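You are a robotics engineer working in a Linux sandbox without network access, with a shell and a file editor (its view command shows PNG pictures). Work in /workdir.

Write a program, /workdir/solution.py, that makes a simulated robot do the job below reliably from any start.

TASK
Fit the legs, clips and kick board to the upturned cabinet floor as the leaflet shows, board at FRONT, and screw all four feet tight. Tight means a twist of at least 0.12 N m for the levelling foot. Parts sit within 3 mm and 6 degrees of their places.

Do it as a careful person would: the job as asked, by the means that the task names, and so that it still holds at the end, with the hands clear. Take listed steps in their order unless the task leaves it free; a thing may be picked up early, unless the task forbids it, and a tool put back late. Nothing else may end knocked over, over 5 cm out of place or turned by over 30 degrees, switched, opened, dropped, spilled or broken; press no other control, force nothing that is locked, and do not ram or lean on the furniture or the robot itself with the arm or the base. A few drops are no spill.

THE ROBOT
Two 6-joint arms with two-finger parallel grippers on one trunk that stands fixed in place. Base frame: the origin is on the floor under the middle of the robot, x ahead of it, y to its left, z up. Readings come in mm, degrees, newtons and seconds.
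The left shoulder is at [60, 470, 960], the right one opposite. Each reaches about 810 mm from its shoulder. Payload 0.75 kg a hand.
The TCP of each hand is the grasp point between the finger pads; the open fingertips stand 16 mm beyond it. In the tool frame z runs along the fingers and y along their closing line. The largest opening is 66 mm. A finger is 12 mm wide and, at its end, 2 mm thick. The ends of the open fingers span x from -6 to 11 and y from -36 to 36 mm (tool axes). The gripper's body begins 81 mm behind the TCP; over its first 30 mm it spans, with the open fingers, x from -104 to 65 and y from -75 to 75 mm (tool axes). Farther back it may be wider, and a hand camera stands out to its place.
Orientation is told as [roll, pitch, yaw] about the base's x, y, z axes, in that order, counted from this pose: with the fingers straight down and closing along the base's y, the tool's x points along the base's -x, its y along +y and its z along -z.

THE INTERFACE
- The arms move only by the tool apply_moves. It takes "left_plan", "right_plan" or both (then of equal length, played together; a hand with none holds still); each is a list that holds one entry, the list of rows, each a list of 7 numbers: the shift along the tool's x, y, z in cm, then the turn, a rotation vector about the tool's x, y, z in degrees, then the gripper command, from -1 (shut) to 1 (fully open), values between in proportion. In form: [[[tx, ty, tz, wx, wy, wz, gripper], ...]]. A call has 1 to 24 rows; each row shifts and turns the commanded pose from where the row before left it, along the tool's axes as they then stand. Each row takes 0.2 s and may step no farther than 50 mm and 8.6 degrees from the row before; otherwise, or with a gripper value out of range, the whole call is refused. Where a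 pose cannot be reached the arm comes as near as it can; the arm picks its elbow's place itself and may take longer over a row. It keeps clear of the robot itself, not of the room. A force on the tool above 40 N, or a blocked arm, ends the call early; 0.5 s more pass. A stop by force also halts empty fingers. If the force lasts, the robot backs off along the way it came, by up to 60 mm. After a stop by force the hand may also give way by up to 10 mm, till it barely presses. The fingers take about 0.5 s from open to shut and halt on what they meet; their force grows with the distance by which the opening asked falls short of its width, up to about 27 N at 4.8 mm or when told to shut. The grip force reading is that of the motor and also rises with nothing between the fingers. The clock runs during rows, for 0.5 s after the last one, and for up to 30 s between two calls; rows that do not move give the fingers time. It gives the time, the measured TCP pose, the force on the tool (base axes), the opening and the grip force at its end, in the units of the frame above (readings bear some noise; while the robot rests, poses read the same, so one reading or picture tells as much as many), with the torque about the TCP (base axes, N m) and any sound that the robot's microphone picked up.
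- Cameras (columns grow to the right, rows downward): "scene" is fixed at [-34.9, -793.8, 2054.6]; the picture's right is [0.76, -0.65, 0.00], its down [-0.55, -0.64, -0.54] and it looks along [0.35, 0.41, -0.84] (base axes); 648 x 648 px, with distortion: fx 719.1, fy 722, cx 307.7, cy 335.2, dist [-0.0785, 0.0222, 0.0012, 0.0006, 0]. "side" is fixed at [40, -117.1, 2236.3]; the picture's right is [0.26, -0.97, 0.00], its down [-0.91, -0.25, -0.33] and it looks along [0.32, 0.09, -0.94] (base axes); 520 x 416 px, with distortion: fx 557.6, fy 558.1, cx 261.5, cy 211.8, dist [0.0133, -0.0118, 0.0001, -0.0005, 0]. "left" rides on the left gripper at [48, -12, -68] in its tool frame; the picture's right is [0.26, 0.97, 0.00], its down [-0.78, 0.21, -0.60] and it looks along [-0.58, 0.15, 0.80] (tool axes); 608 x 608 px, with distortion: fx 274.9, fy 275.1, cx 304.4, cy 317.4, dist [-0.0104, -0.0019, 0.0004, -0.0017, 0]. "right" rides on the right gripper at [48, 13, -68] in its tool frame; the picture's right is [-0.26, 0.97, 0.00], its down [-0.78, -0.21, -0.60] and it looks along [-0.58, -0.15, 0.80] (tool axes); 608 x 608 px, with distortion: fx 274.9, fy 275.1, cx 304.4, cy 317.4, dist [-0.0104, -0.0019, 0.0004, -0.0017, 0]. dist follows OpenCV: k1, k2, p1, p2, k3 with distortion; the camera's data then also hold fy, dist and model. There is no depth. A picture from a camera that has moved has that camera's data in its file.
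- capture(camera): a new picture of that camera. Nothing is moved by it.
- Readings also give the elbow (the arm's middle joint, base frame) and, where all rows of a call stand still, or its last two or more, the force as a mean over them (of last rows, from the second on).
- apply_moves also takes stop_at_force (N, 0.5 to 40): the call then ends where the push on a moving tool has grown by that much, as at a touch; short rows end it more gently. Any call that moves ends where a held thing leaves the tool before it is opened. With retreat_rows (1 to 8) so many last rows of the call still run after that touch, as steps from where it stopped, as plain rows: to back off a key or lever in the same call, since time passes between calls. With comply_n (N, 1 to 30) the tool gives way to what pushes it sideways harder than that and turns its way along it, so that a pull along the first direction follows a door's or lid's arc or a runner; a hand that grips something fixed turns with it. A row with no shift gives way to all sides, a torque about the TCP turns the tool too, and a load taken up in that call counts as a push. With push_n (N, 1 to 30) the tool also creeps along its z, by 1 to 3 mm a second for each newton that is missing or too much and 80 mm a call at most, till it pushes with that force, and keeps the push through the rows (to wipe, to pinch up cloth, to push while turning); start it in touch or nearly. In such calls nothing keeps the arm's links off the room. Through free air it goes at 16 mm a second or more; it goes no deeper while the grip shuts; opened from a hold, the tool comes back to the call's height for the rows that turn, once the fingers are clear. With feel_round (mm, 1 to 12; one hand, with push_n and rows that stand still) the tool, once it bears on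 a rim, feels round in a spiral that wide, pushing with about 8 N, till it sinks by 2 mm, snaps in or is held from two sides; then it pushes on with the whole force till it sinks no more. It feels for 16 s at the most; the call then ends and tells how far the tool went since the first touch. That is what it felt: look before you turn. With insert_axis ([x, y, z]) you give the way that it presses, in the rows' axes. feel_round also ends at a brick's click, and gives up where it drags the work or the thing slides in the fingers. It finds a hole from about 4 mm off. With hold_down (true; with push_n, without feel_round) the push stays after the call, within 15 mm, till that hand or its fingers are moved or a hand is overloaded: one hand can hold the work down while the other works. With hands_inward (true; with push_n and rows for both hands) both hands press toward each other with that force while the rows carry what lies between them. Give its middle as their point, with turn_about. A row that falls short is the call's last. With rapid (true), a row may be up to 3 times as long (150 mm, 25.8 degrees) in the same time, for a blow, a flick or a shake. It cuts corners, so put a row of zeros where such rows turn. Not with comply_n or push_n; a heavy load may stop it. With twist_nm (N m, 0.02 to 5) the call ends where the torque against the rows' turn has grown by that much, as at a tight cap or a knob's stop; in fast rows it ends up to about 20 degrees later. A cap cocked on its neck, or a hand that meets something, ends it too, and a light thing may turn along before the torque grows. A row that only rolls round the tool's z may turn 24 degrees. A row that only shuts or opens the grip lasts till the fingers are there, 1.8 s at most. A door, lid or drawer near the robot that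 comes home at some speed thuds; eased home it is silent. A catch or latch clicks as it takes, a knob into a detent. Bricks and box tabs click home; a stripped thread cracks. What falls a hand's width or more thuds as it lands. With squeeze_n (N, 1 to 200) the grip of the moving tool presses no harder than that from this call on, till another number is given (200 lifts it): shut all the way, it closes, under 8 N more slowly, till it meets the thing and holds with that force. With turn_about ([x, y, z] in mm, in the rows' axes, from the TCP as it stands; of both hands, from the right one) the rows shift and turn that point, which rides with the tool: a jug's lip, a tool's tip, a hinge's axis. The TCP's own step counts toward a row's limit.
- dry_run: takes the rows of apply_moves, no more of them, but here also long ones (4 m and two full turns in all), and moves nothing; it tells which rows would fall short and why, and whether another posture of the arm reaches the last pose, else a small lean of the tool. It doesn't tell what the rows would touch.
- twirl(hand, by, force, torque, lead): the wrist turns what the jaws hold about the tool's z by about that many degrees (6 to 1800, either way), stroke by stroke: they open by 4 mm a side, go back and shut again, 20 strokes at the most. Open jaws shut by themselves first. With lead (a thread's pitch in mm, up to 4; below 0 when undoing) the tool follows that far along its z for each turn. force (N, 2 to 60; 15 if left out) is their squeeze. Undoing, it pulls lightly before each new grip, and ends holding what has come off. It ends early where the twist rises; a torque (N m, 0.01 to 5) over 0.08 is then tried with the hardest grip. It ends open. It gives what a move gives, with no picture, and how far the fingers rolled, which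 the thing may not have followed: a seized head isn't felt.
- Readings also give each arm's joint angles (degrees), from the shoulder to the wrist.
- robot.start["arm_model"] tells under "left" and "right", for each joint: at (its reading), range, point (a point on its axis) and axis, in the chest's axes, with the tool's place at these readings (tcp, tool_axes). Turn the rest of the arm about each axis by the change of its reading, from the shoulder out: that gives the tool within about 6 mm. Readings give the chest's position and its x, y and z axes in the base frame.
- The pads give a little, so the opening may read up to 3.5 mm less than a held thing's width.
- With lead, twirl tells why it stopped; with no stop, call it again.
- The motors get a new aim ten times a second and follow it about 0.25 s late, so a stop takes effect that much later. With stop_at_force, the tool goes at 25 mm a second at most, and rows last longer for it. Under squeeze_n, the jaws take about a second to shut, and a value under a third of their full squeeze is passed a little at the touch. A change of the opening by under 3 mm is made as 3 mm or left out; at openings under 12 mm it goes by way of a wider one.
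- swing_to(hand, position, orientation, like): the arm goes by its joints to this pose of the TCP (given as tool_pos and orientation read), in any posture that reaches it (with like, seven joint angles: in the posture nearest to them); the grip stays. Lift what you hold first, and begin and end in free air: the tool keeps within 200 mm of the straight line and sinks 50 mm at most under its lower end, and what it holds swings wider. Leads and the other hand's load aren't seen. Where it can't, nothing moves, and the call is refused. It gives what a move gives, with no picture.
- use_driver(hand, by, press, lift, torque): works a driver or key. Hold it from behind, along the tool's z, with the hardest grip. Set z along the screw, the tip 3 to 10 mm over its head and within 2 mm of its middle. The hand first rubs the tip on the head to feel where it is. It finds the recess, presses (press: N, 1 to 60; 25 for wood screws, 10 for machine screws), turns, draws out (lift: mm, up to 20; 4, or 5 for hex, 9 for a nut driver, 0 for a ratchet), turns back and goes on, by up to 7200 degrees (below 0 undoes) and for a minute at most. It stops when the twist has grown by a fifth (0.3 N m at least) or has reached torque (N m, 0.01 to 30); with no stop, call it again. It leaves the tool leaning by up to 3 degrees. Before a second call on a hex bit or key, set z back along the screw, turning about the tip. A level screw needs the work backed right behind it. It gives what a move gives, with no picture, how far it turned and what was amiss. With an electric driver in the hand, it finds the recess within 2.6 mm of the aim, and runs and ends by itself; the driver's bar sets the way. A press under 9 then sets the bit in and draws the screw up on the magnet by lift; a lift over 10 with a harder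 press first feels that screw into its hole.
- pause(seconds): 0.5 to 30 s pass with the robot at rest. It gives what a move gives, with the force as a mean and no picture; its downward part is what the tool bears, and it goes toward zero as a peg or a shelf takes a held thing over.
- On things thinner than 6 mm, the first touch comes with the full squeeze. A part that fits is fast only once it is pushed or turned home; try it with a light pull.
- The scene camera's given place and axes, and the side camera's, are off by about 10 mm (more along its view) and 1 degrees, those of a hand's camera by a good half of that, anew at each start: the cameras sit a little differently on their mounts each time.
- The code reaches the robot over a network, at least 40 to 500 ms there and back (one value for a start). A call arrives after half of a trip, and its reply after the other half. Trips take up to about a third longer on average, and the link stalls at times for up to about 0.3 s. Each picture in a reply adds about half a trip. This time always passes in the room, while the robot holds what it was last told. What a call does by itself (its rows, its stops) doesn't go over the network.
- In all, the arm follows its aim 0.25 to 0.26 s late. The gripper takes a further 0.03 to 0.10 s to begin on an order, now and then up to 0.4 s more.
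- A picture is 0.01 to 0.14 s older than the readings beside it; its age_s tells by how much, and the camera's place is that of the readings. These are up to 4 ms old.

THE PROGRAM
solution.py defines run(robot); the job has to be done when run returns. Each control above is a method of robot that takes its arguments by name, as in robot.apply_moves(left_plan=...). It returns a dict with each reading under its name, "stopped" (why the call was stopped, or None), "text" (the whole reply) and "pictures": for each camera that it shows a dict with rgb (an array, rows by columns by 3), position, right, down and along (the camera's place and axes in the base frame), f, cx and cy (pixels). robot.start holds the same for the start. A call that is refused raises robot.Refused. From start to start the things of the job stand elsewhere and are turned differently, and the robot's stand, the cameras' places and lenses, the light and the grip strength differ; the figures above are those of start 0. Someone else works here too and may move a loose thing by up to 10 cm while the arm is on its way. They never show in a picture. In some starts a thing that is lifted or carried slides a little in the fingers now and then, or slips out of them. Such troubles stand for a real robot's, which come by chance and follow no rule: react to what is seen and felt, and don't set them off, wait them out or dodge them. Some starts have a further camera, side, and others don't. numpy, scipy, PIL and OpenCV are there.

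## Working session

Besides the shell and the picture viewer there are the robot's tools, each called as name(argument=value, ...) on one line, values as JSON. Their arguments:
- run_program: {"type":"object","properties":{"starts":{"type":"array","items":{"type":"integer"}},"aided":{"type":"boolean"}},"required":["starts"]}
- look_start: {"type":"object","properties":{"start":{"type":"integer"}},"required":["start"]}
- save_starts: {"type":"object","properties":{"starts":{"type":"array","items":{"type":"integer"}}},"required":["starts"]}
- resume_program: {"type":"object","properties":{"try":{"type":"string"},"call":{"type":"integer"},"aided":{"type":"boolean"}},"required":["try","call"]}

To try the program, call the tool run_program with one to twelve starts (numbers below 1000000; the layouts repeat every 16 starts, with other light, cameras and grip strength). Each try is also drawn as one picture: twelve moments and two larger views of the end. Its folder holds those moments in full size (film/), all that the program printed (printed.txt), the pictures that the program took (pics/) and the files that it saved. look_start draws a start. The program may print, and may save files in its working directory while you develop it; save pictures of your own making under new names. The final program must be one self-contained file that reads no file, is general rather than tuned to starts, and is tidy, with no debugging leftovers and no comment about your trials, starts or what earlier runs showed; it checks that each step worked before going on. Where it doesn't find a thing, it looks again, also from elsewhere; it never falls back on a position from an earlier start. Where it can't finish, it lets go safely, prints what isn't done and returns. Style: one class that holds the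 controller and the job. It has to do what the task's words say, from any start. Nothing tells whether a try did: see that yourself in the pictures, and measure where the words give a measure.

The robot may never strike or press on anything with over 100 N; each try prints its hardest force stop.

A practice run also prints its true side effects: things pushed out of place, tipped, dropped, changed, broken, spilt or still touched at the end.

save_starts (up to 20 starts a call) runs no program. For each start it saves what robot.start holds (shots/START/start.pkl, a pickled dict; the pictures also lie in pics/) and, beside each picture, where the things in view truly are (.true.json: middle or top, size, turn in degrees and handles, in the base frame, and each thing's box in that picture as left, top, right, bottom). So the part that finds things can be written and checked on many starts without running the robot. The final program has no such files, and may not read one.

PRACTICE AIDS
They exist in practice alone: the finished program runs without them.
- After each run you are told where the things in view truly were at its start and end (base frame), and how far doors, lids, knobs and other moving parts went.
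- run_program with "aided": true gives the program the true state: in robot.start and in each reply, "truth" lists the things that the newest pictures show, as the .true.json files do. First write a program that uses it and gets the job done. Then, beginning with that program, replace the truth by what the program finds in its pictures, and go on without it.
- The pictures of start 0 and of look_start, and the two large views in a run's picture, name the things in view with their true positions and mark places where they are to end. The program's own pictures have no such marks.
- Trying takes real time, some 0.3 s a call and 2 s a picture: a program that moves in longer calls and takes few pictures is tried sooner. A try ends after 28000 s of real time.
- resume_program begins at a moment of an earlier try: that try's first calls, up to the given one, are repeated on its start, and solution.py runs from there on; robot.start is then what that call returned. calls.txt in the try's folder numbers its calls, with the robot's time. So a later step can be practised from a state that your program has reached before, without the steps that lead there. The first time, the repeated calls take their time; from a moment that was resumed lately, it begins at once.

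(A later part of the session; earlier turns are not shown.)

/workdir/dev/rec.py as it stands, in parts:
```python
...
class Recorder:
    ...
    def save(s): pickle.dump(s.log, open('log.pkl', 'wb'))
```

run_program(starts=[2012,2013,2014,2015,2016,2017,2018,2019,2020,2021,2022,2023], aided=false)

```text
start 2012: the program ran to its end; ended at 1664 s after 701 calls; force stops 6, the hardest at 40 N; side effects: none; picture: runs/046_start2012/film.png
truly, at the start (base frame, mm): cabinet floor panel middle [537.0, -12.0, 769.0], turned -96.0 degrees; cabinet leg middle [393.0, -227.0, 793.0], turned -88.0 degrees; cabinet leg middle [410.0, -299.0, 793.0], turned -107.0 degrees; cabinet leg middle [507.0, -220.0, 793.0], turned -93.0 degrees; cabinet leg middle [488.0, -299.0, 793.0], turned -106.0 degrees; kick board clip middle [444.0, 298.0, 757.0], turned -76.0 degrees; kick board clip middle [629.0, 334.0, 757.0], turned -118.0 degrees; oak kick board middle [528.0, 196.0, 804.0], turned 177.0 degrees; levelling foot middle [597.0, -223.0, 768.0], turned -89.0 degrees; levelling foot middle [593.0, -322.0, 768.0], turned -92.0 degrees; levelling foot middle [671.0, -217.0, 768.0], turned -85.0 degrees; levelling foot middle [668.0, -313.0, 768.0], turned -111.0 degrees; board rest middle [528.0, 203.0, 763.0], turned 177.0 degrees; bearing ring middle [430.0, 425.0, 754.0], turned -90.0 degrees
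truly, at the end (base frame, mm): cabinet floor panel middle [535.0, -12.0, 769.0], turned -97.0 degrees; cabinet leg middle [466.0, -110.0, 815.0], turned -98.0 degrees; cabinet leg middle [635.0, 82.0, 815.0], turned -97.0 degrees; cabinet leg middle [490.0, 99.0, 815.0], turned -97.0 degrees; cabinet leg middle [611.0, -127.0, 815.0], turned -96.0 degrees; kick board clip middle [478.0, 100.0, 799.0], turned -97.0 degrees; kick board clip middle [454.0, -108.0, 799.0], turned -98.0 degrees; oak kick board middle [432.0, 0.0, 814.0], turned -96.0 degrees; levelling foot middle [490.0, 99.0, 850.0], turned -96.0 degrees; levelling foot middle [635.0, 82.0, 850.0], turned -89.0 degrees; levelling foot middle [466.0, -110.0, 850.0], turned -93.0 degrees; levelling foot middle [611.0, -127.0, 850.0], turned -97.0 degrees; bearing ring middle [430.0, 425.0, 754.0], turned -90.0 degrees; bearing ring middle [430.0, 510.0, 754.0], turned -90.0 degrees; faucet cartridge middle [518.0, 510.0, 782.0], turned -90.0 degrees; cartridge nut middle [520.0, 425.0, 759.0], turned -90.0 degrees
All parts are in place and all feet are tight.

start 2013: the program ran to its end; ended at 1866 s after 726 calls; force stops 0; side effects: none; picture: runs/046_start2013/film.png
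truly, at the start (base frame, mm): cabinet floor panel middle [514.0, -11.0, 769.0], turned -93.0 degrees; cabinet leg middle [414.0, -215.0, 793.0], turned -61.0 degrees; cabinet leg middle [415.0, -318.0, 793.0], turned -85.0 degrees; cabinet leg middle [511.0, -211.0, 793.0], turned -85.0 degrees; cabinet leg middle [499.0, -329.0, 793.0], turned -85.0 degrees; kick board clip middle [449.0, 323.0, 757.0], turned -68.0 degrees; kick board clip middle [605.0, 306.0, 757.0], turned -107.0 degrees; oak kick board middle [571.0, 218.0, 804.0], turned -178.0 degrees; levelling foot middle [582.0, -219.0, 768.0], turned -92.0 degrees; levelling foot middle [587.0, -295.0, 768.0], turned -99.0 degrees; levelling foot middle [669.0, -221.0, 768.0], turned -89.0 degrees; levelling foot middle [744.0, -282.0, 768.0], turned -70.0 degrees; board rest middle [571.0, 224.0, 763.0], turned -178.0 degrees; bearing ring middle [430.0, 425.0, 754.0], turned -90.0 degrees; cartridge nut middle [520.0, 425.0, 759.0], turned -90.0 degrees
truly, at the end (base frame, mm): cabinet floor panel middle [513.0, -11.0, 769.0], turned -93.0 degrees; cabinet leg middle [605.0, 90.0, 815.0], turned -3.0 degrees; cabinet leg middle [460.0, 97.0, 815.0], turned -92.0 degrees; cabinet leg middle [596.0, -120.0, 815.0], turned -93.0 degrees; cabinet leg middle [450.0, -113.0, 815.0], turned -3.0 degrees; kick board clip middle [448.0, 97.0, 799.0], turned -92.0 degrees; kick board clip middle [438.0, -113.0, 799.0], turned -92.0 degrees; oak kick board middle [409.0, -6.0, 814.0], turned -93.0 degrees; levelling foot middle [596.0, -120.0, 850.0], turned -83.0 degrees; levelling foot middle [605.0, 90.0, 850.0], turned -91.0 degrees; levelling foot middle [460.0, 97.0, 850.0], turned -90.0 degrees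; levelling foot middle [450.0, -113.0, 850.0], turned -72.0 degrees; bearing ring middle [430.0, 425.0, 754.0], turned -90.0 degrees; bearing ring middle [430.0, 510.0, 754.0], turned -90.0 degrees; faucet cartridge middle [518.0, 510.0, 782.0], turned -90.0 degrees; cartridge nut middle [520.0, 425.0, 759.0], turned -90.0 degrees
All parts are in place and all feet are tight.

start 2014: the program ran to its end; ended at 2409 s after 839 calls; force stops 0; side effects: none; picture: runs/046_start2014/film.png
truly, at the start (base frame, mm): cabinet floor panel middle [591.0, -64.0, 769.0], turned -86.0 degrees; cabinet leg middle [445.0, -265.0, 793.0], turned -84.0 degrees; cabinet leg middle [426.0, -331.0, 793.0], turned -99.0 degrees; cabinet leg middle [550.0, -268.0, 793.0], turned -89.0 degrees; cabinet leg middle [503.0, -340.0, 793.0], turned -108.0 degrees; kick board clip middle [488.0, 273.0, 757.0], turned -78.0 degrees; kick board clip middle [590.0, 287.0, 757.0], turned -87.0 degrees; oak kick board middle [572.0, 153.0, 804.0], turned 167.0 degrees; levelling foot middle [639.0, -276.0, 768.0], turned -99.0 degrees; levelling foot middle [637.0, -375.0, 768.0], turned -90.0 degrees; levelling foot middle [734.0, -265.0, 768.0], turned -80.0 degrees; levelling foot middle [726.0, -347.0, 768.0], turned -73.0 degrees; board rest middle [574.0, 159.0, 763.0], turned 167.0 degrees; bearing ring middle [480.0, 375.0, 754.0], turned -90.0 degrees; cartridge nut middle [570.0, 375.0, 759.0], turned -90.0 degrees
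truly, at the end (base frame, mm): cabinet floor panel middle [589.0, -66.0, 769.0], turned -86.0 degrees; cabinet leg middle [684.0, -165.0, 815.0], turned -87.0 degrees; cabinet leg middle [670.0, 45.0, 815.0], turned -87.0 degrees; cabinet leg middle [538.0, -174.0, 815.0], turned -86.0 degrees; cabinet leg middle [524.0, 35.0, 815.0], turned -87.0 degrees; kick board clip middle [512.0, 35.0, 799.0], turned -85.0 degrees; kick board clip middle [526.0, -175.0, 799.0], turned -85.0 degrees; oak kick board middle [484.0, -73.0, 814.0], turned -86.0 degrees; levelling foot middle [524.0, 35.0, 850.0], turned -129.0 degrees; levelling foot middle [670.0, 45.0, 850.0], turned -96.0 degrees; levelling foot middle [538.0, -174.0, 850.0], turned -94.0 degrees; levelling foot middle [684.0, -165.0, 850.0], turned -70.0 degrees; bearing ring middle [480.0, 460.0, 754.0], turned -90.0 degrees; bearing ring middle [480.0, 375.0, 754.0], turned -90.0 degrees; faucet cartridge middle [568.0, 460.0, 782.0], turned -90.0 degrees; cartridge nut middle [570.0, 375.0, 759.0], turned -90.0 degrees
Setback with the front board: the front board does not sit right.
Setback with the rear right foot: a foot is not where it was.
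All parts are in place and all feet are tight.

start 2015: the program ran to its end; ended at 2028 s after 723 calls; force stops 1, the hardest at 40 N; side effects: none; picture: runs/046_start2015/film.png
truly, at the start (base frame, mm): cabinet floor panel middle [494.0, -3.0, 769.0], turned -84.0 degrees; cabinet leg middle [377.0, -204.0, 793.0], turned -96.0 degrees; cabinet leg middle [420.0, -282.0, 793.0], turned -125.0 degrees; cabinet leg middle [507.0, -210.0, 793.0], turned -85.0 degrees; cabinet leg middle [501.0, -299.0, 793.0], turned -110.0 degrees; kick board clip middle [427.0, 314.0, 757.0], turned -96.0 degrees; kick board clip middle [554.0, 322.0, 757.0], turned -108.0 degrees; oak kick board middle [502.0, 206.0, 804.0], turned 175.0 degrees; levelling foot middle [591.0, -228.0, 768.0], turned -82.0 degrees; levelling foot middle [586.0, -303.0, 768.0], turned -91.0 degrees; levelling foot middle [674.0, -229.0, 768.0], turned -89.0 degrees; levelling foot middle [754.0, -303.0, 768.0], turned -81.0 degrees; board rest middle [503.0, 212.0, 763.0], turned 175.0 degrees; bearing ring middle [430.0, 425.0, 754.0], turned -90.0 degrees; cartridge nut middle [520.0, 425.0, 759.0], turned -90.0 degrees; bearing ring middle [430.0, 510.0, 754.0], turned -90.0 degrees
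truly, at the end (base frame, mm): cabinet floor panel middle [494.0, -3.0, 769.0], turned -84.0 degrees; cabinet leg middle [571.0, 110.0, 815.0], turned 6.0 degrees; cabinet leg middle [592.0, -99.0, 815.0], turned -84.0 degrees; cabinet leg middle [447.0, -114.0, 815.0], turned -84.0 degrees; cabinet leg middle [425.0, 95.0, 815.0], turned -84.0 degrees; kick board clip middle [414.0, 93.0, 799.0], turned -84.0 degrees; kick board clip middle [435.0, -116.0, 799.0], turned -82.0 degrees; oak kick board middle [389.0, -15.0, 814.0], turned -84.0 degrees; levelling foot middle [592.0, -99.0, 850.0], turned -65.0 degrees; levelling foot middle [571.0, 110.0, 850.0], turned -33.0 degrees; levelling foot middle [425.0, 95.0, 850.0], turned -62.0 degrees; levelling foot middle [447.0, -114.0, 850.0], turned -84.0 degrees; bearing ring middle [430.0, 425.0, 754.0], turned -90.0 degrees; bearing ring middle [430.0, 510.0, 754.0], turned -90.0 degrees; faucet cartridge middle [518.0, 510.0, 782.0], turned -90.0 degrees; cartridge nut middle [520.0, 425.0, 759.0], turned -90.0 degrees
Setback with the front left clip: a clip is not where it was.
All parts are in place and all feet are tight.

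start 2016: the program ran to its end; ended at 1939 s after 811 calls; force stops 0; side effects: none; picture: runs/046_start2016/film.png
truly, at the start (base frame, mm): cabinet floor panel middle [559.0, -24.0, 769.0], turned -92.0 degrees; cabinet leg middle [375.0, -182.0, 793.0], turned -89.0 degrees; cabinet leg middle [414.0, -253.0, 793.0], turned -71.0 degrees; cabinet leg middle [506.0, -218.0, 793.0], turned -86.0 degrees; cabinet leg middle [500.0, -291.0, 793.0], turned -103.0 degrees; kick board clip middle [498.0, 341.0, 757.0], turned -118.0 degrees; kick board clip middle [617.0, 315.0, 757.0], turned -62.0 degrees; oak kick board middle [499.0, 194.0, 804.0], turned 165.0 degrees; levelling foot middle [588.0, -225.0, 768.0], turned -110.0 degrees; levelling foot middle [593.0, -304.0, 768.0], turned -95.0 degrees; levelling foot middle [694.0, -227.0, 768.0], turned -84.0 degrees; levelling foot middle [702.0, -318.0, 768.0], turned -82.0 degrees; board rest middle [501.0, 201.0, 763.0], turned 165.0 degrees
truly, at the end (base frame, mm): cabinet floor panel middle [558.0, -25.0, 769.0], turned -92.0 degrees; cabinet leg middle [649.0, 77.0, 815.0], turned -2.0 degrees; cabinet leg middle [642.0, -133.0, 815.0], turned -92.0 degrees; cabinet leg middle [496.0, -128.0, 815.0], turned -92.0 degrees; cabinet leg middle [504.0, 82.0, 815.0], turned -92.0 degrees; kick board clip middle [492.0, 82.0, 799.0], turned -90.0 degrees; kick board clip middle [484.0, -128.0, 799.0], turned -90.0 degrees; oak kick board middle [454.0, -22.0, 814.0], turned -92.0 degrees; levelling foot middle [504.0, 82.0, 850.0], turned -111.0 degrees; levelling foot middle [649.0, 77.0, 850.0], turned -127.0 degrees; levelling foot middle [495.0, -128.0, 850.0],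 turned -86.0 degrees; levelling foot middle [642.0, -133.0, 850.0], turned -74.0 degrees; bearing ring middle [430.0, 425.0, 754.0], turned -90.0 degrees; bearing ring middle [430.0, 510.0, 754.0], turned -90.0 degrees; faucet cartridge middle [518.0, 510.0, 782.0], turned -90.0 degrees; cartridge nut middle [520.0, 425.0, 759.0], turned -90.0 degrees
Setback with the front right clip: a clip is not where it was.
All parts are in place and all feet are tight.

start 2017: the program ran to its end; ended at 2087 s after 825 calls; force stops 0; side effects: none; picture: runs/046_start2017/film.png
truly, at the start (base frame, mm): cabinet floor panel middle [577.0, 83.0, 769.0], turned -91.0 degrees; cabinet leg middle [384.0, -78.0, 793.0], turned -64.0 degrees; cabinet leg middle [376.0, -183.0, 793.0], turned -107.0 degrees; cabinet leg middle [491.0, -125.0, 793.0], turned -78.0 degrees; cabinet leg middle [478.0, -217.0, 793.0], turned -98.0 degrees; kick board clip middle [427.0, 428.0, 757.0], turned -63.0 degrees; kick board clip middle [619.0, 372.0, 757.0], turned -78.0 degrees; oak kick board middle [520.0, 282.0, 804.0], turned -179.0 degrees; levelling foot middle [590.0, -122.0, 768.0], turned -86.0 degrees; levelling foot middle [575.0, -214.0, 768.0], turned -91.0 degrees; levelling foot middle [674.0, -110.0, 768.0], turned -85.0 degrees; levelling foot middle [686.0, -197.0, 768.0], turned -91.0 degrees; board rest middle [520.0, 289.0, 763.0], turned -179.0 degrees; bearing ring middle [430.0, 525.0, 754.0], turned -90.0 degrees; cartridge nut middle [520.0, 525.0, 759.0], turned -90.0 degrees; faucet cartridge middle [518.0, 610.0, 782.0], turned -90.0 degrees
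truly, at the end (base frame, mm): cabinet floor panel middle [577.0, 83.0, 769.0], turned -91.0 degrees; cabinet leg middle [666.0, 187.0, 815.0], turned -1.0 degrees; cabinet leg middle [520.0, 188.0, 815.0], turned -1.0 degrees; cabinet leg middle [518.0, -21.0, 815.0], turned -91.0 degrees; cabinet leg middle [664.0, -23.0, 815.0], turned 179.0 degrees; kick board clip middle [508.0, 188.0, 799.0], turned -89.0 degrees; kick board clip middle [507.0, -21.0, 799.0], turned -90.0 degrees; oak kick board middle [473.0, 83.0, 814.0], turned -90.0 degrees; levelling foot middle [664.0, -23.0, 850.0], turned -106.0 degrees; levelling foot middle [666.0, 187.0, 850.0], turned -98.0 degrees; levelling foot middle [518.0, -21.0, 850.0], turned -86.0 degrees; levelling foot middle [520.0, 188.0, 850.0], turned -101.0 degrees; bearing ring middle [430.0, 525.0, 754.0], turned -90.0 degrees; bearing ring middle [430.0, 610.0, 754.0], turned -90.0 degrees; cartridge nut middle [520.0, 525.0, 759.0], turned -90.0 degrees; faucet cartridge middle [518.0, 610.0, 782.0], turned -90.0 degrees
Setback with the front left clip: the front left clip does not sit right.
Setback with the front board: the front board does not sit right.
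All parts are in place and all feet are tight.

start 2018: the program ran to its end; ended at 2018 s after 698 calls; force stops 0; side effects: none; picture: runs/046_start2018/film.png
truly, at the start (base frame, mm): cabinet floor panel middle [537.0, -7.0, 769.0], turned -95.0 degrees; cabinet leg middle [406.0, -221.0, 793.0], turned -78.0 degrees; cabinet leg middle [425.0, -313.0, 793.0], turned -106.0 degrees; cabinet leg middle [488.0, -209.0, 793.0], turned -80.0 degrees; cabinet leg middle [497.0, -289.0, 793.0], turned -104.0 degrees; kick board clip middle [484.0, 350.0, 757.0], turned -115.0 degrees; kick board clip middle [585.0, 308.0, 757.0], turned -94.0 degrees; oak kick board middle [526.0, 220.0, 804.0], turned 180.0 degrees; levelling foot middle [566.0, -221.0, 768.0], turned -87.0 degrees; levelling foot middle [587.0, -298.0, 768.0], turned -98.0 degrees; levelling foot middle [642.0, -215.0, 768.0], turned -65.0 degrees; levelling foot middle [671.0, -296.0, 768.0], turned -85.0 degrees; board rest middle [526.0, 227.0, 763.0], turned 180.0 degrees; bearing ring middle [430.0, 425.0, 754.0], turned -90.0 degrees; cartridge nut middle [520.0, 425.0, 759.0], turned -90.0 degrees
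truly, at the end (base frame, mm): cabinet floor panel middle [535.0, -7.0, 769.0], turned -95.0 degrees; cabinet leg middle [631.0, 91.0, 815.0], turned -5.0 degrees; cabinet leg middle [615.0, -119.0, 815.0], turned -95.0 degrees; cabinet leg middle [469.0, -107.0, 815.0], turned -4.0 degrees; cabinet leg middle [486.0, 102.0, 815.0], turned -95.0 degrees; kick board clip middle [458.0, -106.0, 799.0], turned -94.0 degrees; kick board clip middle [474.0, 103.0, 799.0], turned -94.0 degrees; oak kick board middle [432.0, 1.0, 814.0], turned -94.0 degrees; levelling foot middle [486.0, 102.0, 850.0], turned -92.0 degrees; levelling foot middle [615.0, -119.0, 850.0], turned -106.0 degrees; levelling foot middle [469.0, -107.0, 850.0], turned -78.0 degrees; levelling foot middle [631.0, 91.0, 850.0], turned -101.0 degrees; bearing ring middle [430.0, 425.0, 754.0], turned -90.0 degrees; bearing ring middle [430.0, 510.0, 754.0], turned -90.0 degrees; faucet cartridge middle [518.0, 510.0, 782.0], turned -90.0 degrees; cartridge nut middle [520.0, 425.0, 759.0], turned -90.0 degrees
All parts are in place and all feet are tight.

start 2019: the program ran to its end; ended at 1980 s after 768 calls; force stops 0; side effects: none; picture: runs/046_start2019/film.png
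truly, at the start (base frame, mm): cabinet floor panel middle [567.0, 49.0, 769.0], turned -88.0 degrees; cabinet leg middle [386.0, -143.0, 793.0], turned -56.0 degrees; cabinet leg middle [381.0, -237.0, 793.0], turned -82.0 degrees; cabinet leg middle [465.0, -161.0, 793.0], turned -108.0 degrees; cabinet leg middle [476.0, -265.0, 793.0], turned -87.0 degrees; kick board clip middle [472.0, 397.0, 757.0], turned -65.0 degrees; kick board clip middle [602.0, 375.0, 757.0], turned -91.0 degrees; oak kick board middle [494.0, 253.0, 804.0], turned -173.0 degrees; levelling foot middle [560.0, -162.0, 768.0], turned -75.0 degrees; levelling foot middle [566.0, -266.0, 768.0], turned -81.0 degrees; levelling foot middle [656.0, -176.0, 768.0], turned -92.0 degrees; levelling foot middle [700.0, -262.0, 768.0], turned -77.0 degrees; board rest middle [493.0, 260.0, 763.0], turned -173.0 degrees
truly, at the end (base frame, mm): cabinet floor panel middle [566.0, 49.0, 769.0], turned -88.0 degrees; cabinet leg middle [651.0, 156.0, 815.0], turned 1.0 degrees; cabinet leg middle [657.0, -54.0, 815.0], turned 1.0 degrees; cabinet leg middle [505.0, 152.0, 815.0], turned 2.0 degrees; cabinet leg middle [511.0, -58.0, 815.0], turned -89.0 degrees; kick board clip middle [494.0, 152.0, 799.0], turned -88.0 degrees; kick board clip middle [500.0, -58.0, 799.0], turned -90.0 degrees; oak kick board middle [462.0, 47.0, 814.0], turned -89.0 degrees; levelling foot middle [657.0, -54.0, 850.0], turned -94.0 degrees; levelling foot middle [651.0, 156.0, 850.0], turned -79.0 degrees; levelling foot middle [505.0, 152.0, 850.0], turned -106.0 degrees; levelling foot middle [511.0, -58.0, 850.0], turned -66.0 degrees; bearing ring middle [430.0, 475.0, 754.0], turned -90.0 degrees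; bearing ring middle [430.0, 560.0, 754.0], turned -90.0 degrees; cartridge nut middle [520.0, 475.0, 759.0], turned -90.0 degrees; faucet cartridge middle [518.0, 560.0, 782.0], turned -90.0 degrees
Setback with the front board: the front board does not sit right.
All parts are in place and all feet are tight.

start 2020: the program ran to its end; ended at 2029 s after 725 calls; force stops 0; side effects: none; picture: runs/046_start2020/film.png
truly, at the start (base frame, mm): cabinet floor panel middle [524.0, -3.0, 769.0], turned -89.0 degrees; cabinet leg middle [420.0, -215.0, 793.0], turned -92.0 degrees; cabinet leg middle [416.0, -301.0, 793.0], turned -87.0 degrees; cabinet leg middle [511.0, -216.0, 793.0], turned -95.0 degrees; cabinet leg middle [505.0, -294.0, 793.0], turned -88.0 degrees; kick board clip middle [409.0, 321.0, 757.0], turned -89.0 degrees; kick board clip middle [612.0, 326.0, 757.0], turned -95.0 degrees; oak kick board middle [529.0, 199.0, 804.0], turned 179.0 degrees; levelling foot middle [581.0, -219.0, 768.0], turned -82.0 degrees; levelling foot middle [580.0, -309.0, 768.0], turned -82.0 degrees; levelling foot middle [747.0, -203.0, 768.0], turned -81.0 degrees; levelling foot middle [690.0, -294.0, 768.0], turned -113.0 degrees; board rest middle [530.0, 205.0, 763.0], turned 179.0 degrees
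truly, at the end (base frame, mm): cabinet floor panel middle [521.0, -5.0, 769.0], turned -89.0 degrees; cabinet leg middle [608.0, 101.0, 815.0], turned 1.0 degrees; cabinet leg middle [610.0, -109.0, 815.0], turned -89.0 degrees; cabinet leg middle [464.0, -111.0, 815.0], turned -89.0 degrees; cabinet leg middle [462.0, 99.0, 815.0], turned -89.0 degrees; kick board clip middle [452.0, -111.0, 799.0], turned -89.0 degrees; kick board clip middle [450.0, 99.0, 799.0], turned -91.0 degrees; oak kick board middle [416.0, -6.0, 814.0], turned -89.0 degrees; levelling foot middle [462.0, 99.0, 850.0], turned -81.0 degrees; levelling foot middle [608.0, 101.0, 850.0], turned -111.0 degrees; levelling foot middle [464.0, -111.0, 850.0], turned -101.0 degrees; levelling foot middle [610.0, -109.0, 850.0], turned -101.0 degrees; bearing ring middle [430.0, 425.0, 754.0], turned -90.0 degrees; bearing ring middle [430.0, 510.0, 754.0], turned -90.0 degrees; faucet cartridge middle [518.0, 510.0, 782.0], turned -90.0 degrees; cartridge nut middle [520.0, 425.0, 759.0], turned -90.0 degrees
Setback with the front left clip: the front left clip does not sit right.
All parts are in place and all feet are tight.

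start 2021: the program ran to its end; ended at 2025 s after 704 calls; force stops 0; side effects: none; picture: runs/046_start2021/film.png
truly, at the start (base frame, mm): cabinet floor panel middle [540.0, 33.0, 769.0], turned -85.0 degrees; cabinet leg middle [384.0, -166.0, 793.0], turned -113.0 degrees; cabinet leg middle [396.0, -256.0, 793.0], turned -75.0 degrees; cabinet leg middle [467.0, -170.0, 793.0], turned -87.0 degrees; cabinet leg middle [469.0, -263.0, 793.0], turned -98.0 degrees; kick board clip middle [471.0, 380.0, 757.0], turned -117.0 degrees; kick board clip middle [613.0, 385.0, 757.0], turned -114.0 degrees; oak kick board middle [557.0, 268.0, 804.0], turned -179.0 degrees; levelling foot middle [597.0, -181.0, 768.0], turned -87.0 degrees; levelling foot middle [542.0, -254.0, 768.0], turned -88.0 degrees; levelling foot middle [674.0, -170.0, 768.0], turned -105.0 degrees; levelling foot middle [617.0, -253.0, 768.0], turned -99.0 degrees; board rest middle [557.0, 275.0, 763.0], turned -179.0 degrees; bearing ring middle [430.0, 475.0, 754.0], turned -90.0 degrees; cartridge nut middle [520.0, 475.0, 759.0], turned -90.0 degrees; bearing ring middle [430.0, 560.0, 754.0], turned -90.0 degrees
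truly, at the end (base frame, mm): cabinet floor panel middle [538.0, 32.0, 769.0], turned -86.0 degrees; cabinet leg middle [618.0, 143.0, 815.0], turned -86.0 degrees; cabinet leg middle [634.0, -67.0, 815.0], turned -86.0 degrees; cabinet leg middle [473.0, 132.0, 815.0], turned 5.0 degrees; cabinet leg middle [488.0, -77.0, 815.0], turned -87.0 degrees; kick board clip middle [461.0, 131.0, 799.0], turned -86.0 degrees; kick board clip middle [476.0, -78.0, 799.0], turned -88.0 degrees; oak kick board middle [433.0, 25.0, 814.0], turned -86.0 degrees; levelling foot middle [473.0, 132.0, 850.0], turned -82.0 degrees; levelling foot middle [618.0, 143.0, 850.0], turned -110.0 degrees; levelling foot middle [488.0, -77.0, 850.0], turned -102.0 degrees; levelling foot middle [634.0, -67.0, 850.0], turned -110.0 degrees; bearing ring middle [430.0, 475.0, 754.0], turned -90.0 degrees; bearing ring middle [430.0, 560.0, 754.0], turned -90.0 degrees; cartridge nut middle [520.0, 475.0, 759.0], turned -90.0 degrees; faucet cartridge middle [518.0, 560.0, 782.0], turned -90.0 degrees
All parts are in place and all feet are tight.

start 2022: the program ran to its end; ended at 2310 s after 785 calls; force stops 0; side effects: none; picture: runs/046_start2022/film.png
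truly, at the start (base frame, mm): cabinet floor panel middle [534.0, -12.0, 769.0], turned -85.0 degrees; cabinet leg middle [430.0, -206.0, 793.0], turned -95.0 degrees; cabinet leg middle [425.0, -311.0, 793.0], turned -90.0 degrees; cabinet leg middle [492.0, -224.0, 793.0], turned -89.0 degrees; cabinet leg middle [495.0, -318.0, 793.0], turned -111.0 degrees; kick board clip middle [436.0, 315.0, 757.0], turned -117.0 degrees; kick board clip middle [539.0, 318.0, 757.0], turned -56.0 degrees; oak kick board middle [495.0, 190.0, 804.0], turned -177.0 degrees; levelling foot middle [562.0, -211.0, 768.0], turned -88.0 degrees; levelling foot middle [582.0, -307.0, 768.0], turned -121.0 degrees; levelling foot middle [639.0, -219.0, 768.0], turned -87.0 degrees; levelling foot middle [696.0, -324.0, 768.0], turned -92.0 degrees; board rest middle [495.0, 197.0, 763.0], turned -177.0 degrees; bearing ring middle [430.0, 425.0, 754.0], turned -90.0 degrees; cartridge nut middle [520.0, 425.0, 759.0], turned -90.0 degrees
truly, at the end (base frame, mm): cabinet floor panel middle [533.0, -13.0, 769.0], turned -85.0 degrees; cabinet leg middle [613.0, 99.0, 815.0], turned 5.0 degrees; cabinet leg middle [629.0, -110.0, 815.0], turned -85.0 degrees; cabinet leg middle [484.0, -122.0, 815.0], turned -84.0 degrees; cabinet leg middle [467.0, 87.0, 815.0], turned -85.0 degrees; kick board clip middle [455.0, 87.0, 799.0], turned -85.0 degrees; kick board clip middle [472.0, -123.0, 799.0], turned -85.0 degrees; oak kick board middle [429.0, -21.0, 814.0], turned -85.0 degrees; levelling foot middle [484.0, -122.0, 850.0], turned -90.0 degrees; levelling foot middle [613.0, 99.0, 850.0], turned -130.0 degrees; levelling foot middle [629.0, -110.0, 850.0], turned -73.0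 degrees; levelling foot middle [467.0, 87.0, 850.0], turned -73.0 degrees; bearing ring middle [430.0, 425.0, 754.0], turned -90.0 degrees; bearing ring middle [430.0, 510.0, 754.0], turned -90.0 degrees; faucet cartridge middle [518.0, 510.0, 782.0], turned -90.0 degrees; cartridge nut middle [520.0, 425.0, 759.0], turned -90.0 degrees
Setback with the front board: the front board does not sit right.
Setback with the front board: the front board does not sit right.
Setback with the front left foot: a foot is not where it was.
All parts are in place and all feet are tight.

start 2023: the program ran to its end; ended at 2142 s after 843 calls; force stops 0; side effects: none; picture: runs/046_start2023/film.png
truly, at the start (base frame, mm): cabinet floor panel middle [560.0, -7.0, 769.0], turned -82.0 degrees; cabinet leg middle [412.0, -215.0, 793.0], turned -96.0 degrees; cabinet leg middle [414.0, -285.0, 793.0], turned -103.0 degrees; cabinet leg middle [491.0, -208.0, 793.0], turned -96.0 degrees; cabinet leg middle [502.0, -300.0, 793.0], turned -82.0 degrees; kick board clip middle [464.0, 299.0, 757.0], turned -75.0 degrees; kick board clip middle [559.0, 317.0, 757.0], turned -119.0 degrees; oak kick board middle [526.0, 201.0, 804.0], turned 175.0 degrees; levelling foot middle [596.0, -220.0, 768.0], turned -85.0 degrees; levelling foot middle [589.0, -306.0, 768.0], turned -92.0 degrees; levelling foot middle [692.0, -226.0, 768.0], turned -92.0 degrees; levelling foot middle [689.0, -296.0, 768.0], turned -92.0 degrees; board rest middle [527.0, 208.0, 763.0], turned 175.0 degrees; bearing ring middle [430.0, 425.0, 754.0], turned -90.0 degrees; cartridge nut middle [520.0, 425.0, 759.0], turned -90.0 degrees
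truly, at the end (base frame, mm): cabinet floor panel middle [559.0, -9.0, 769.0], turned -82.0 degrees; cabinet leg middle [660.0, -101.0, 815.0], turned -82.0 degrees; cabinet leg middle [632.0, 107.0, 815.0], turned -83.0 degrees; cabinet leg middle [515.0, -121.0, 815.0], turned -83.0 degrees; cabinet leg middle [487.0, 88.0, 815.0], turned -82.0 degrees; kick board clip middle [476.0, 86.0, 799.0], turned -81.0 degrees; kick board clip middle [504.0, -122.0, 799.0], turned -81.0 degrees; oak kick board middle [456.0, -23.0, 814.0], turned -83.0 degrees; levelling foot middle [660.0, -101.0, 850.0], turned -108.0 degrees; levelling foot middle [632.0, 107.0, 850.0], turned -103.0 degrees; levelling foot middle [515.0, -121.0, 850.0], turned -85.0 degrees; levelling foot middle [487.0, 88.0, 850.0], turned -84.0 degrees; bearing ring middle [430.0, 425.0, 754.0], turned -90.0 degrees; bearing ring middle [430.0, 510.0, 754.0], turned -90.0 degrees; faucet cartridge middle [518.0, 510.0, 782.0], turned -90.0 degrees; cartridge nut middle [520.0, 425.0, 759.0], turned -90.0 degrees
Setback with the front board: the front board does not sit right.
All parts are in place and all feet are tight.
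```

```bash
cd /workdir && cat > /tmp/m046.txt <<'E'
2012|535 -12 -97|466 -110 -98 635 82 -97 490 99 -97 611 -127 -96|478 100 -97 454 -108 -98|432 0 -96
2013|513 -11 -93|605 90 -3 460 97 -92 596 -120 -93 450 -113 -3|448 97 -92 438 -113 -92|409 -6 -93
2014|589 -66 -86|684 -165 -87 670 45 -87 538 -174 -86 524 35 -87|512 35 -85 526 -175 -85|484 -73 -86
2015|494 -3 -84|571 110 6 592 -99 -84 447 -114 -84 425 95 -84|414 93 -84 435 -116 -82|389 -15 -84
2016|558 -25 -92|649 77 -2 642 -133 -92 496 -128 -92 504 82 -92|492 82 -90 484 -128 -90|454 -22 -92
2017|577 83 -91|666 187 -1 520 188 -1 518 -21 -91 664 -23 179|508 188 -89 507 -21 -90|473 83 -90
2018|535 -7 -95|631 91 -5 615 -119 -95 469 -107 -4 486 102 -95|458 -106 -94 474 103 -94|432 1 -94
2019|566 49 -88|651 156 1 657 -54 1 505 152 2 511 -58 -89|494 152 -88 500 -58 -90|462 47 -89
2020|521 -5 -89|608 101 1 610 -109 -89 464 -111 -89 462 99 -89|452 -111 -89 450 99 -91|416 -6 -89
2021|538 32 -86|618 143 -86 634 -67 -86 473 132 5 488 -77 -87|461 131 -86 476 -78 -88|433 25 -86
2022|533 -13 -85|613 99 5 629 -110 -85 484 -122 -84 467 87 -85|455 87 -85 472 -123 -85|429 -21 -85
2023|559 -9 -82|660 -101 -82 632 107 -83 515 -121 -83 487 88 -82|476 86 -81 504 -122 -81|456 -23 -83
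E
python3 dev/measure.py /tmp/m046.txt; ls runs/046_start2012 runs/046_start2012/film; for d in runs/046_start20*; do echo $d $(grep -ciE 'thud|crack|left the tool|slip' $d/calls.txt); done; head -5 runs/046_start2012/calls.txt | cut -c1-300
```

```text
2012 legs 0.4 mm 1.4 deg; clips 0.3 mm -0.4 deg 0.5 mm -1.4 deg ; board [-0.2  0.3] = 0.3 mm +0.6 deg
2013 legs 0.6 mm 0.6 deg; clips 0.3 mm +0.6 deg 0.6 mm +0.6 deg ; board [0.1 0.1] = 0.1 mm -0.4 deg
2014 legs 0.4 mm 0.8 deg; clips 0.8 mm +1.2 deg 0.4 mm +1.2 deg ; board [-1.3 -0.2] = 1.3 mm +0.2 deg
2015 legs 0.4 mm 0.1 deg; clips 0.9 mm +0.1 deg 1.0 mm +2.1 deg ; board [-1.5 -0.8] = 1.7 mm +0.1 deg
2016 legs 0.5 mm 0.0 deg; clips 0.5 mm +2.0 deg 0.7 mm +2.0 deg ; board [ 0.2 -0.7] = 0.7 mm +0.0 deg
2017 legs 0.5 mm 0.4 deg; clips 0.7 mm +1.6 deg 0.9 mm +0.6 deg ; board [ 0.  -0.9] = 0.9 mm +0.6 deg
2018 legs 0.5 mm 0.5 deg; clips 0.6 mm +0.5 deg 0.1 mm +0.5 deg ; board [ 0.4 -0.1] = 0.5 mm +0.5 deg
2019 legs 0.2 mm 0.6 deg; clips 0.7 mm +0.4 deg 0.8 mm -1.6 deg ; board [-0.   1.3] = 1.3 mm -0.6 deg
2020 legs 0.3 mm 0.4 deg; clips 0.4 mm +0.4 deg 0.2 mm -1.6 deg ; board [-1.   0.3] = 1.0 mm +0.4 deg
2021 legs 0.5 mm 1.2 deg; clips 0.3 mm -0.2 deg 0.4 mm -2.2 deg ; board [-1.4  1. ] = 1.7 mm -0.2 deg
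2022 legs 0.5 mm 1.4 deg; clips 0.7 mm +0.4 deg 0.1 mm +0.4 deg ; board [-0.6  0.1] = 0.6 mm +0.4 deg
2023 legs 0.5 mm 0.7 deg; clips 0.4 mm +1.3 deg 0.5 mm +1.3 deg ; board [ 0.3 -0.4] = 0.5 mm -0.7 deg
runs/046_start2012:
calls.txt
film
film.png
pics
printed.txt
solution.py

runs/046_start2012/film:
00_0s.png
01_72s.png
02_111s.png
03_192s.png
04_271s.png
05_390s.png
06_546s.png
07_758s.png
08_995s.png
09_1231s.png
10_1439s.png
11_1664s.png
runs/046_start2012 0
runs/046_start2013 0
runs/046_start2014 0
runs/046_start2015 0
runs/046_start2016 0
runs/046_start2017 0
runs/046_start2018 0
runs/046_start2019 0
runs/046_start2020 0
runs/046_start2021 0
runs/046_start2022 0
runs/046_start2023 0
1 0.8 s swing_to
2 1.6 s swing_to
3 3.0 s apply_moves
4 3.1 s capture
5 5.8 s apply_moves
```

View /workdir/runs/046_start2012/film.png

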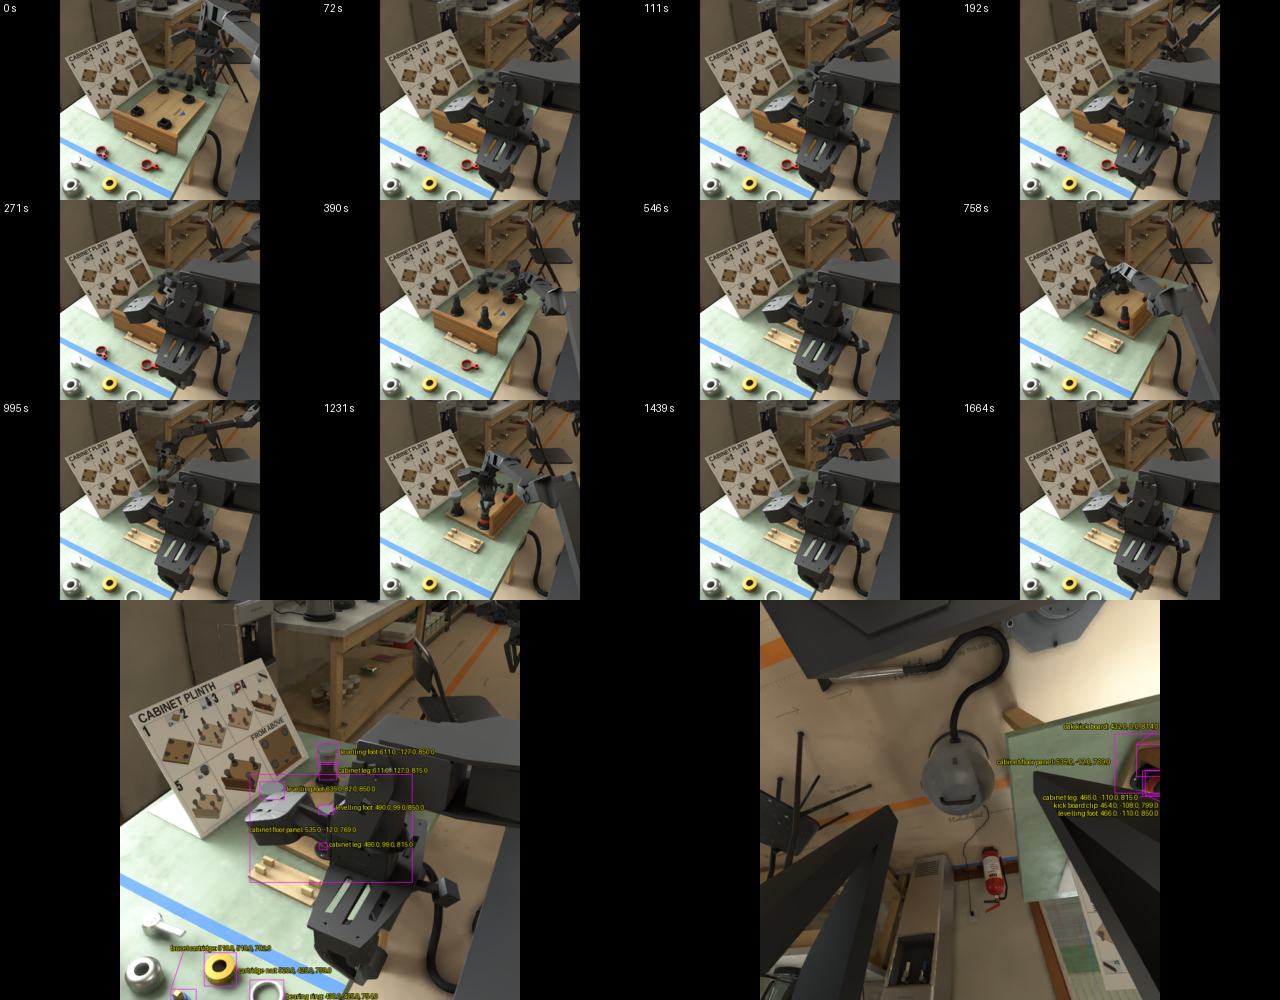

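```bash
cd /workdir && python3 - <<'E'
import glob
from PIL import Image, ImageDraw
W=400
out=Image.new('RGB',(4*W,3*W))
for k,d in enumerate(sorted(glob.glob('runs/046_start20*'))):
    p=sorted(f for f in glob.glob(d+'/pics/*') if f.endswith(('.png','.jpg')))
    print(d,len(p),p[-1])
    im=Image.open(p[-1]).convert('RGB').resize((W,W)); ImageDraw.Draw(im).text((4,4),d[-4:],fill=(255,255,0))
    out.paste(im,(k%4*W,k//4*W))
out.save('v/end046.png')
E
md5sum solution.py runs/046_start2012/solution.py; grep -nE '#|"""' solution.py | grep -iE 'start|trial|run |earlier|debug|todo|seed [0-9]' ; grep -nE '^class |^import|^from|print\(' solution.py; python3 -m pyflakes solution.py 2>&1 | head
```

```text
runs/046_start2012 166 runs/046_start2012/pics/758_left.png
runs/046_start2013 161 runs/046_start2013/pics/785_left.png
runs/046_start2014 193 runs/046_start2014/pics/902_left.png
runs/046_start2015 169 runs/046_start2015/pics/783_left.png
runs/046_start2016 173 runs/046_start2016/pics/872_left.png
runs/046_start2017 187 runs/046_start2017/pics/886_left.png
runs/046_start2018 161 runs/046_start2018/pics/756_left.png
runs/046_start2019 181 runs/046_start2019/pics/828_left.png
runs/046_start2020 169 runs/046_start2020/pics/784_left.png
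runs/046_start2021 154 runs/046_start2021/pics/765_left.png
runs/046_start2022 184 runs/046_start2022/pics/847_left.png
runs/046_start2023 189 runs/046_start2023/pics/904_left.png
ee7eaadf8b2cc521852a61580e238184  solution.py
ee7eaadf8b2cc521852a61580e238184  runs/046_start2012/solution.py
341:# edge run back toward the palm (for the finger at +y, less half the opening).
788:    """From the cost of each hold at each place (start, goal, others): the least cost of up to
847:# The squeezes (N) that run a foot down and that tighten it, at which the pads slip before the
7:import re
8:from contextlib import suppress
9:from functools import partial
10:from types import SimpleNamespace as Record
12:import cv2
13:import numpy as np
14:from scipy.spatial.transform import Rotation
803:class Setback(Exception):
855:class Fitter:
2120:                print(f'Setback with the {step.name}: {setback}.')
2127:            print(f'Gave up: {reason}.')
2136:        print(f'Not done: {", ".join(undone)}.' if undone else 'All parts are in place and all feet are tight.')
python3.13: No module named pyflakes
```

View /workdir/v/end046.png

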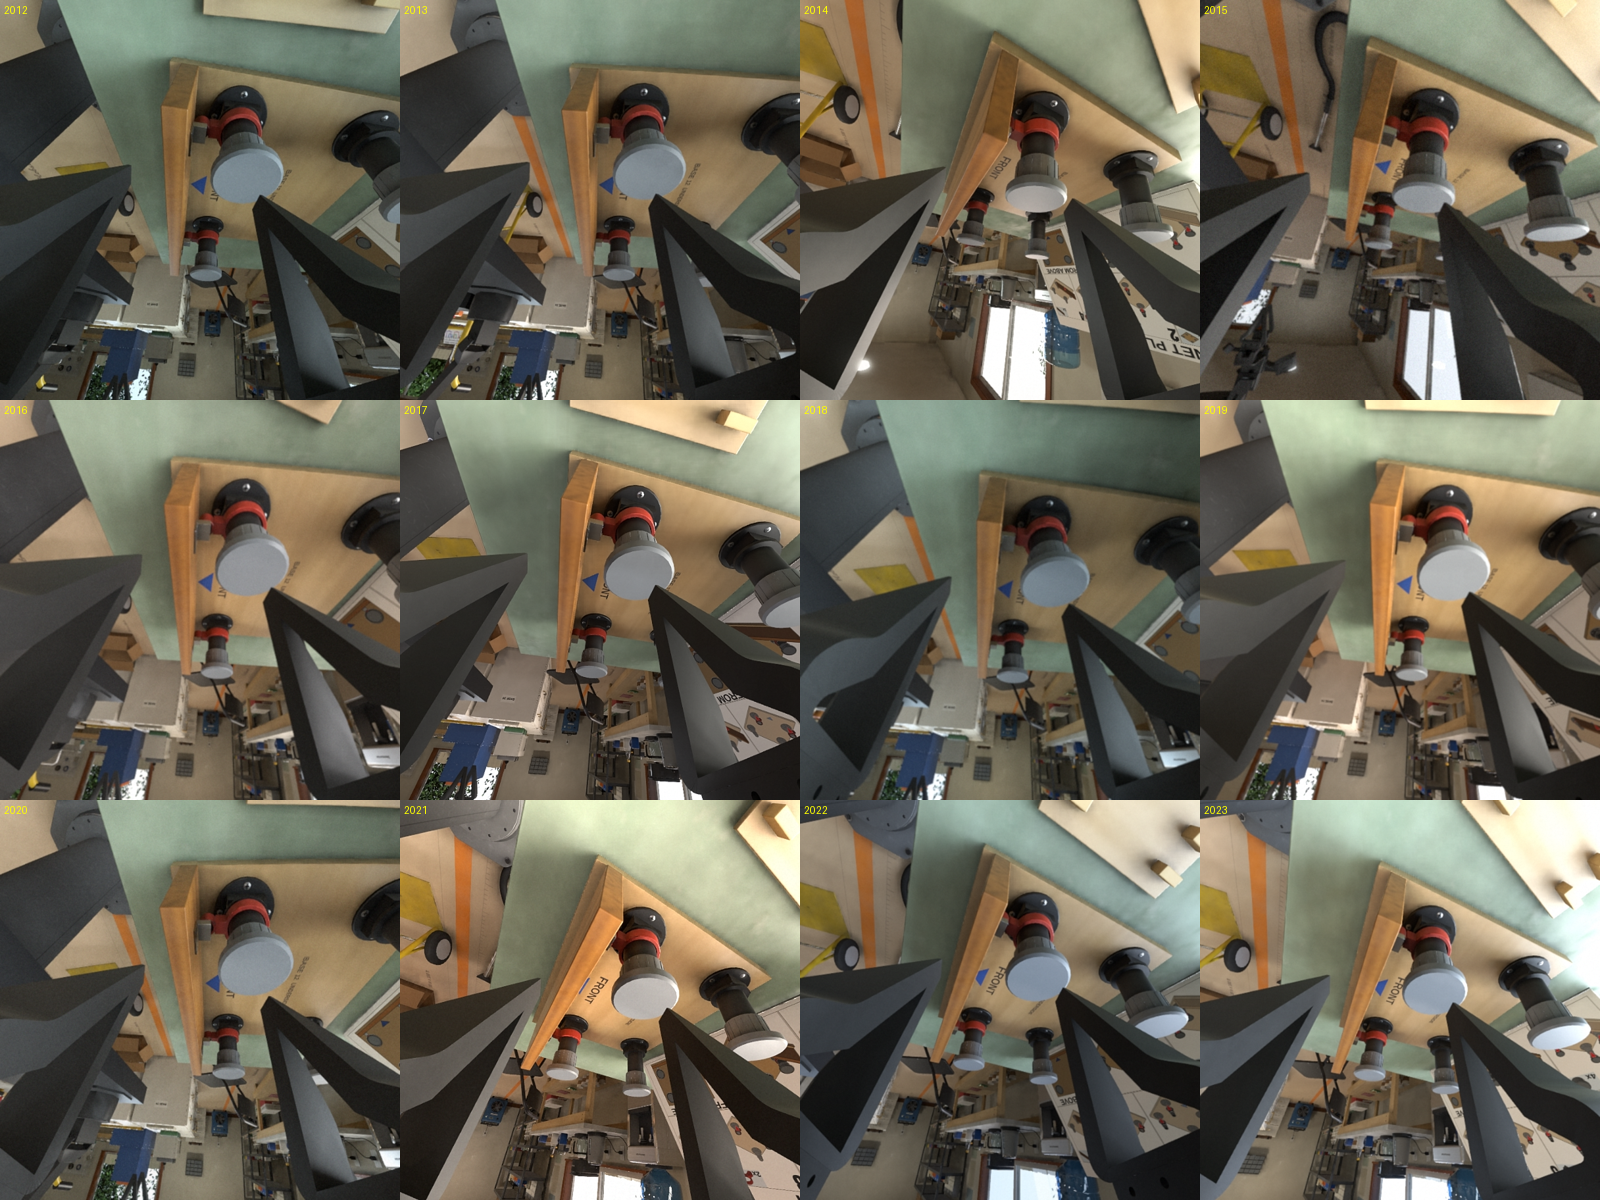

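```bash
cd /workdir; ls dev; grep -liE 'breakaway|undo' dev/* 2>/dev/null; sed -n 838,856p solution.py; grep -n 'def bear_on' -A22 solution.py
```

```text
b2.py
b3.py
b5.py
b5s.py
base.py
bed.pkl
bed.py
bed2.py
bedrun.py
bench.py
bench0.py
bench2.py
bt.py
col.py
doubts.py
draw.py
drop.py
e1.py
e2.py
e3.py
endoff.py
err1.py
fing.py
fr.py
fr2.py
fr3.py
fr4.py
fs.py
full.py
geo1.py
geo2.py
geo3.py
geo4.py
jam.py
jam2.py
kick.py
kin.py
lifts.py
m1.py
m2.py
m3.py
m4.py
m5.py
m6.py
measure.py
mem.py
off.py
pairs.py
pairs2.py
pushes.py
reach.py
rec.py
res.py
s1.py
s10.py
s11.py
s12.py
s13.py
s14.py
s15.py
s16.py
s17.py
s18.py
s19.py
s2.py
s20.py
s21.py
s22.py
s3.py
s4.py
s5.py
s6.py
s7.py
s8.py
s9.py
scat.py
screws.py
slides.py
stops.py
strict.py
t1.py
t10.py
t11.py
t12.py
t13.py
t14.py
t15.py
t16.py
t17.py
t18.py
t2.py
t20.py
t3.py
t4.py
t5.py
t6.py
t7.py
t8.py
t9.py
tab.py
tab2.py
truthlog.py
u1.py
u2.py
u3.py
undo.py
vis0.py
w44.py
w50.py
wrap.py
x1.py
x2.py
x3.py
x4.py
x5.py
x6.py
x7.py
zoom.py
dev/wrap.py

# Poses from which the left hand, and mirrored the right one, views the table: place, heading, tilt.
SURVEY = [((400, 170, 1020), -30, -5), ((470, 330, 990), -15, 5), ((520, 220, 970), -10, 25),
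          ((420, 80, 980), 0, 20)]
SEARCH = SURVEY + [((x, y, 990), -10, 0) for y in (100, 230, 360, 490) for x in (380, 490, 570) if x - y < 450]

# Where a part is tried when it doesn't go in as seen: shifts (mm) and turns (degrees).
RETRIES = [(0, 0, 0), (0, 0, 0), (0, 0, 1), (0, 0, -1), (1, 0, 0), (-1, 0, 0), (0, 1, 0), (0, -1, 0)]

# The squeezes (N) that run a foot down and that tighten it, at which the pads slip before the
# panel turns, and the twist (N m) that tells that it is tight.
RUNNING, TIGHTENING, TIGHT = 8, 11, 0.2

# How many setbacks a step may have.
PATIENCE = 8


class Fitter:
    def __init__(self, robot):
1129:    def bear_on(self, arm, path, push, **options):
1130-        """Moves along joint positions with a push down and keeps a little of it at the end, where a
1131-        joint that sprang back would lift what the fingers hold."""
1132-        aims, sense = self.aims(arm, path, push)
1133-        lowering = sense * (sense * levers(arm.shoulder, path[-1]) > 0)
1134-        aims += [None, path[-1] + self.slack(arm, path[-1], lowering, 1)]
1135-        return self.send(arm, [(aim, arm.opening) for aim in aims], **options)
1136-
1137-    def line(self, arm, start, goal, step=30):
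1138-        """Joint positions along a straight move of the tool."""
1139-        move = untwist(inv(start) @ goal)
1140-        count = int(max(np.linalg.norm(move[:3]) / step, np.linalg.norm(move[3:]) / 6)) + 1
1141-        return [self.joints_for(arm, between(start, goal, k / count)) for k in range(1, count + 1)]
1142-
1143-    def arc(self, arm, start, goal):
1144-        """Joint positions along a move in which all joints turn evenly."""
1145-        poses = [forward(arm.shoulder, q) for q in np.linspace(start, goal, 9)]
1146-        steps = np.array([untwist(inv(A) @ B) for A, B in zip(poses, poses[1:])])
1147-        longest = 8 * np.linalg.norm(steps.reshape(-1, 2, 3), axis=2).max(0)
1148-        count = int(max(*longest / (40, 7), np.abs(goal - start).max() / 12)) + 1
1149-        return list(np.linspace(start, goal, count + 1)[1:])
1150-
1151-    def relax(self, arm):
```

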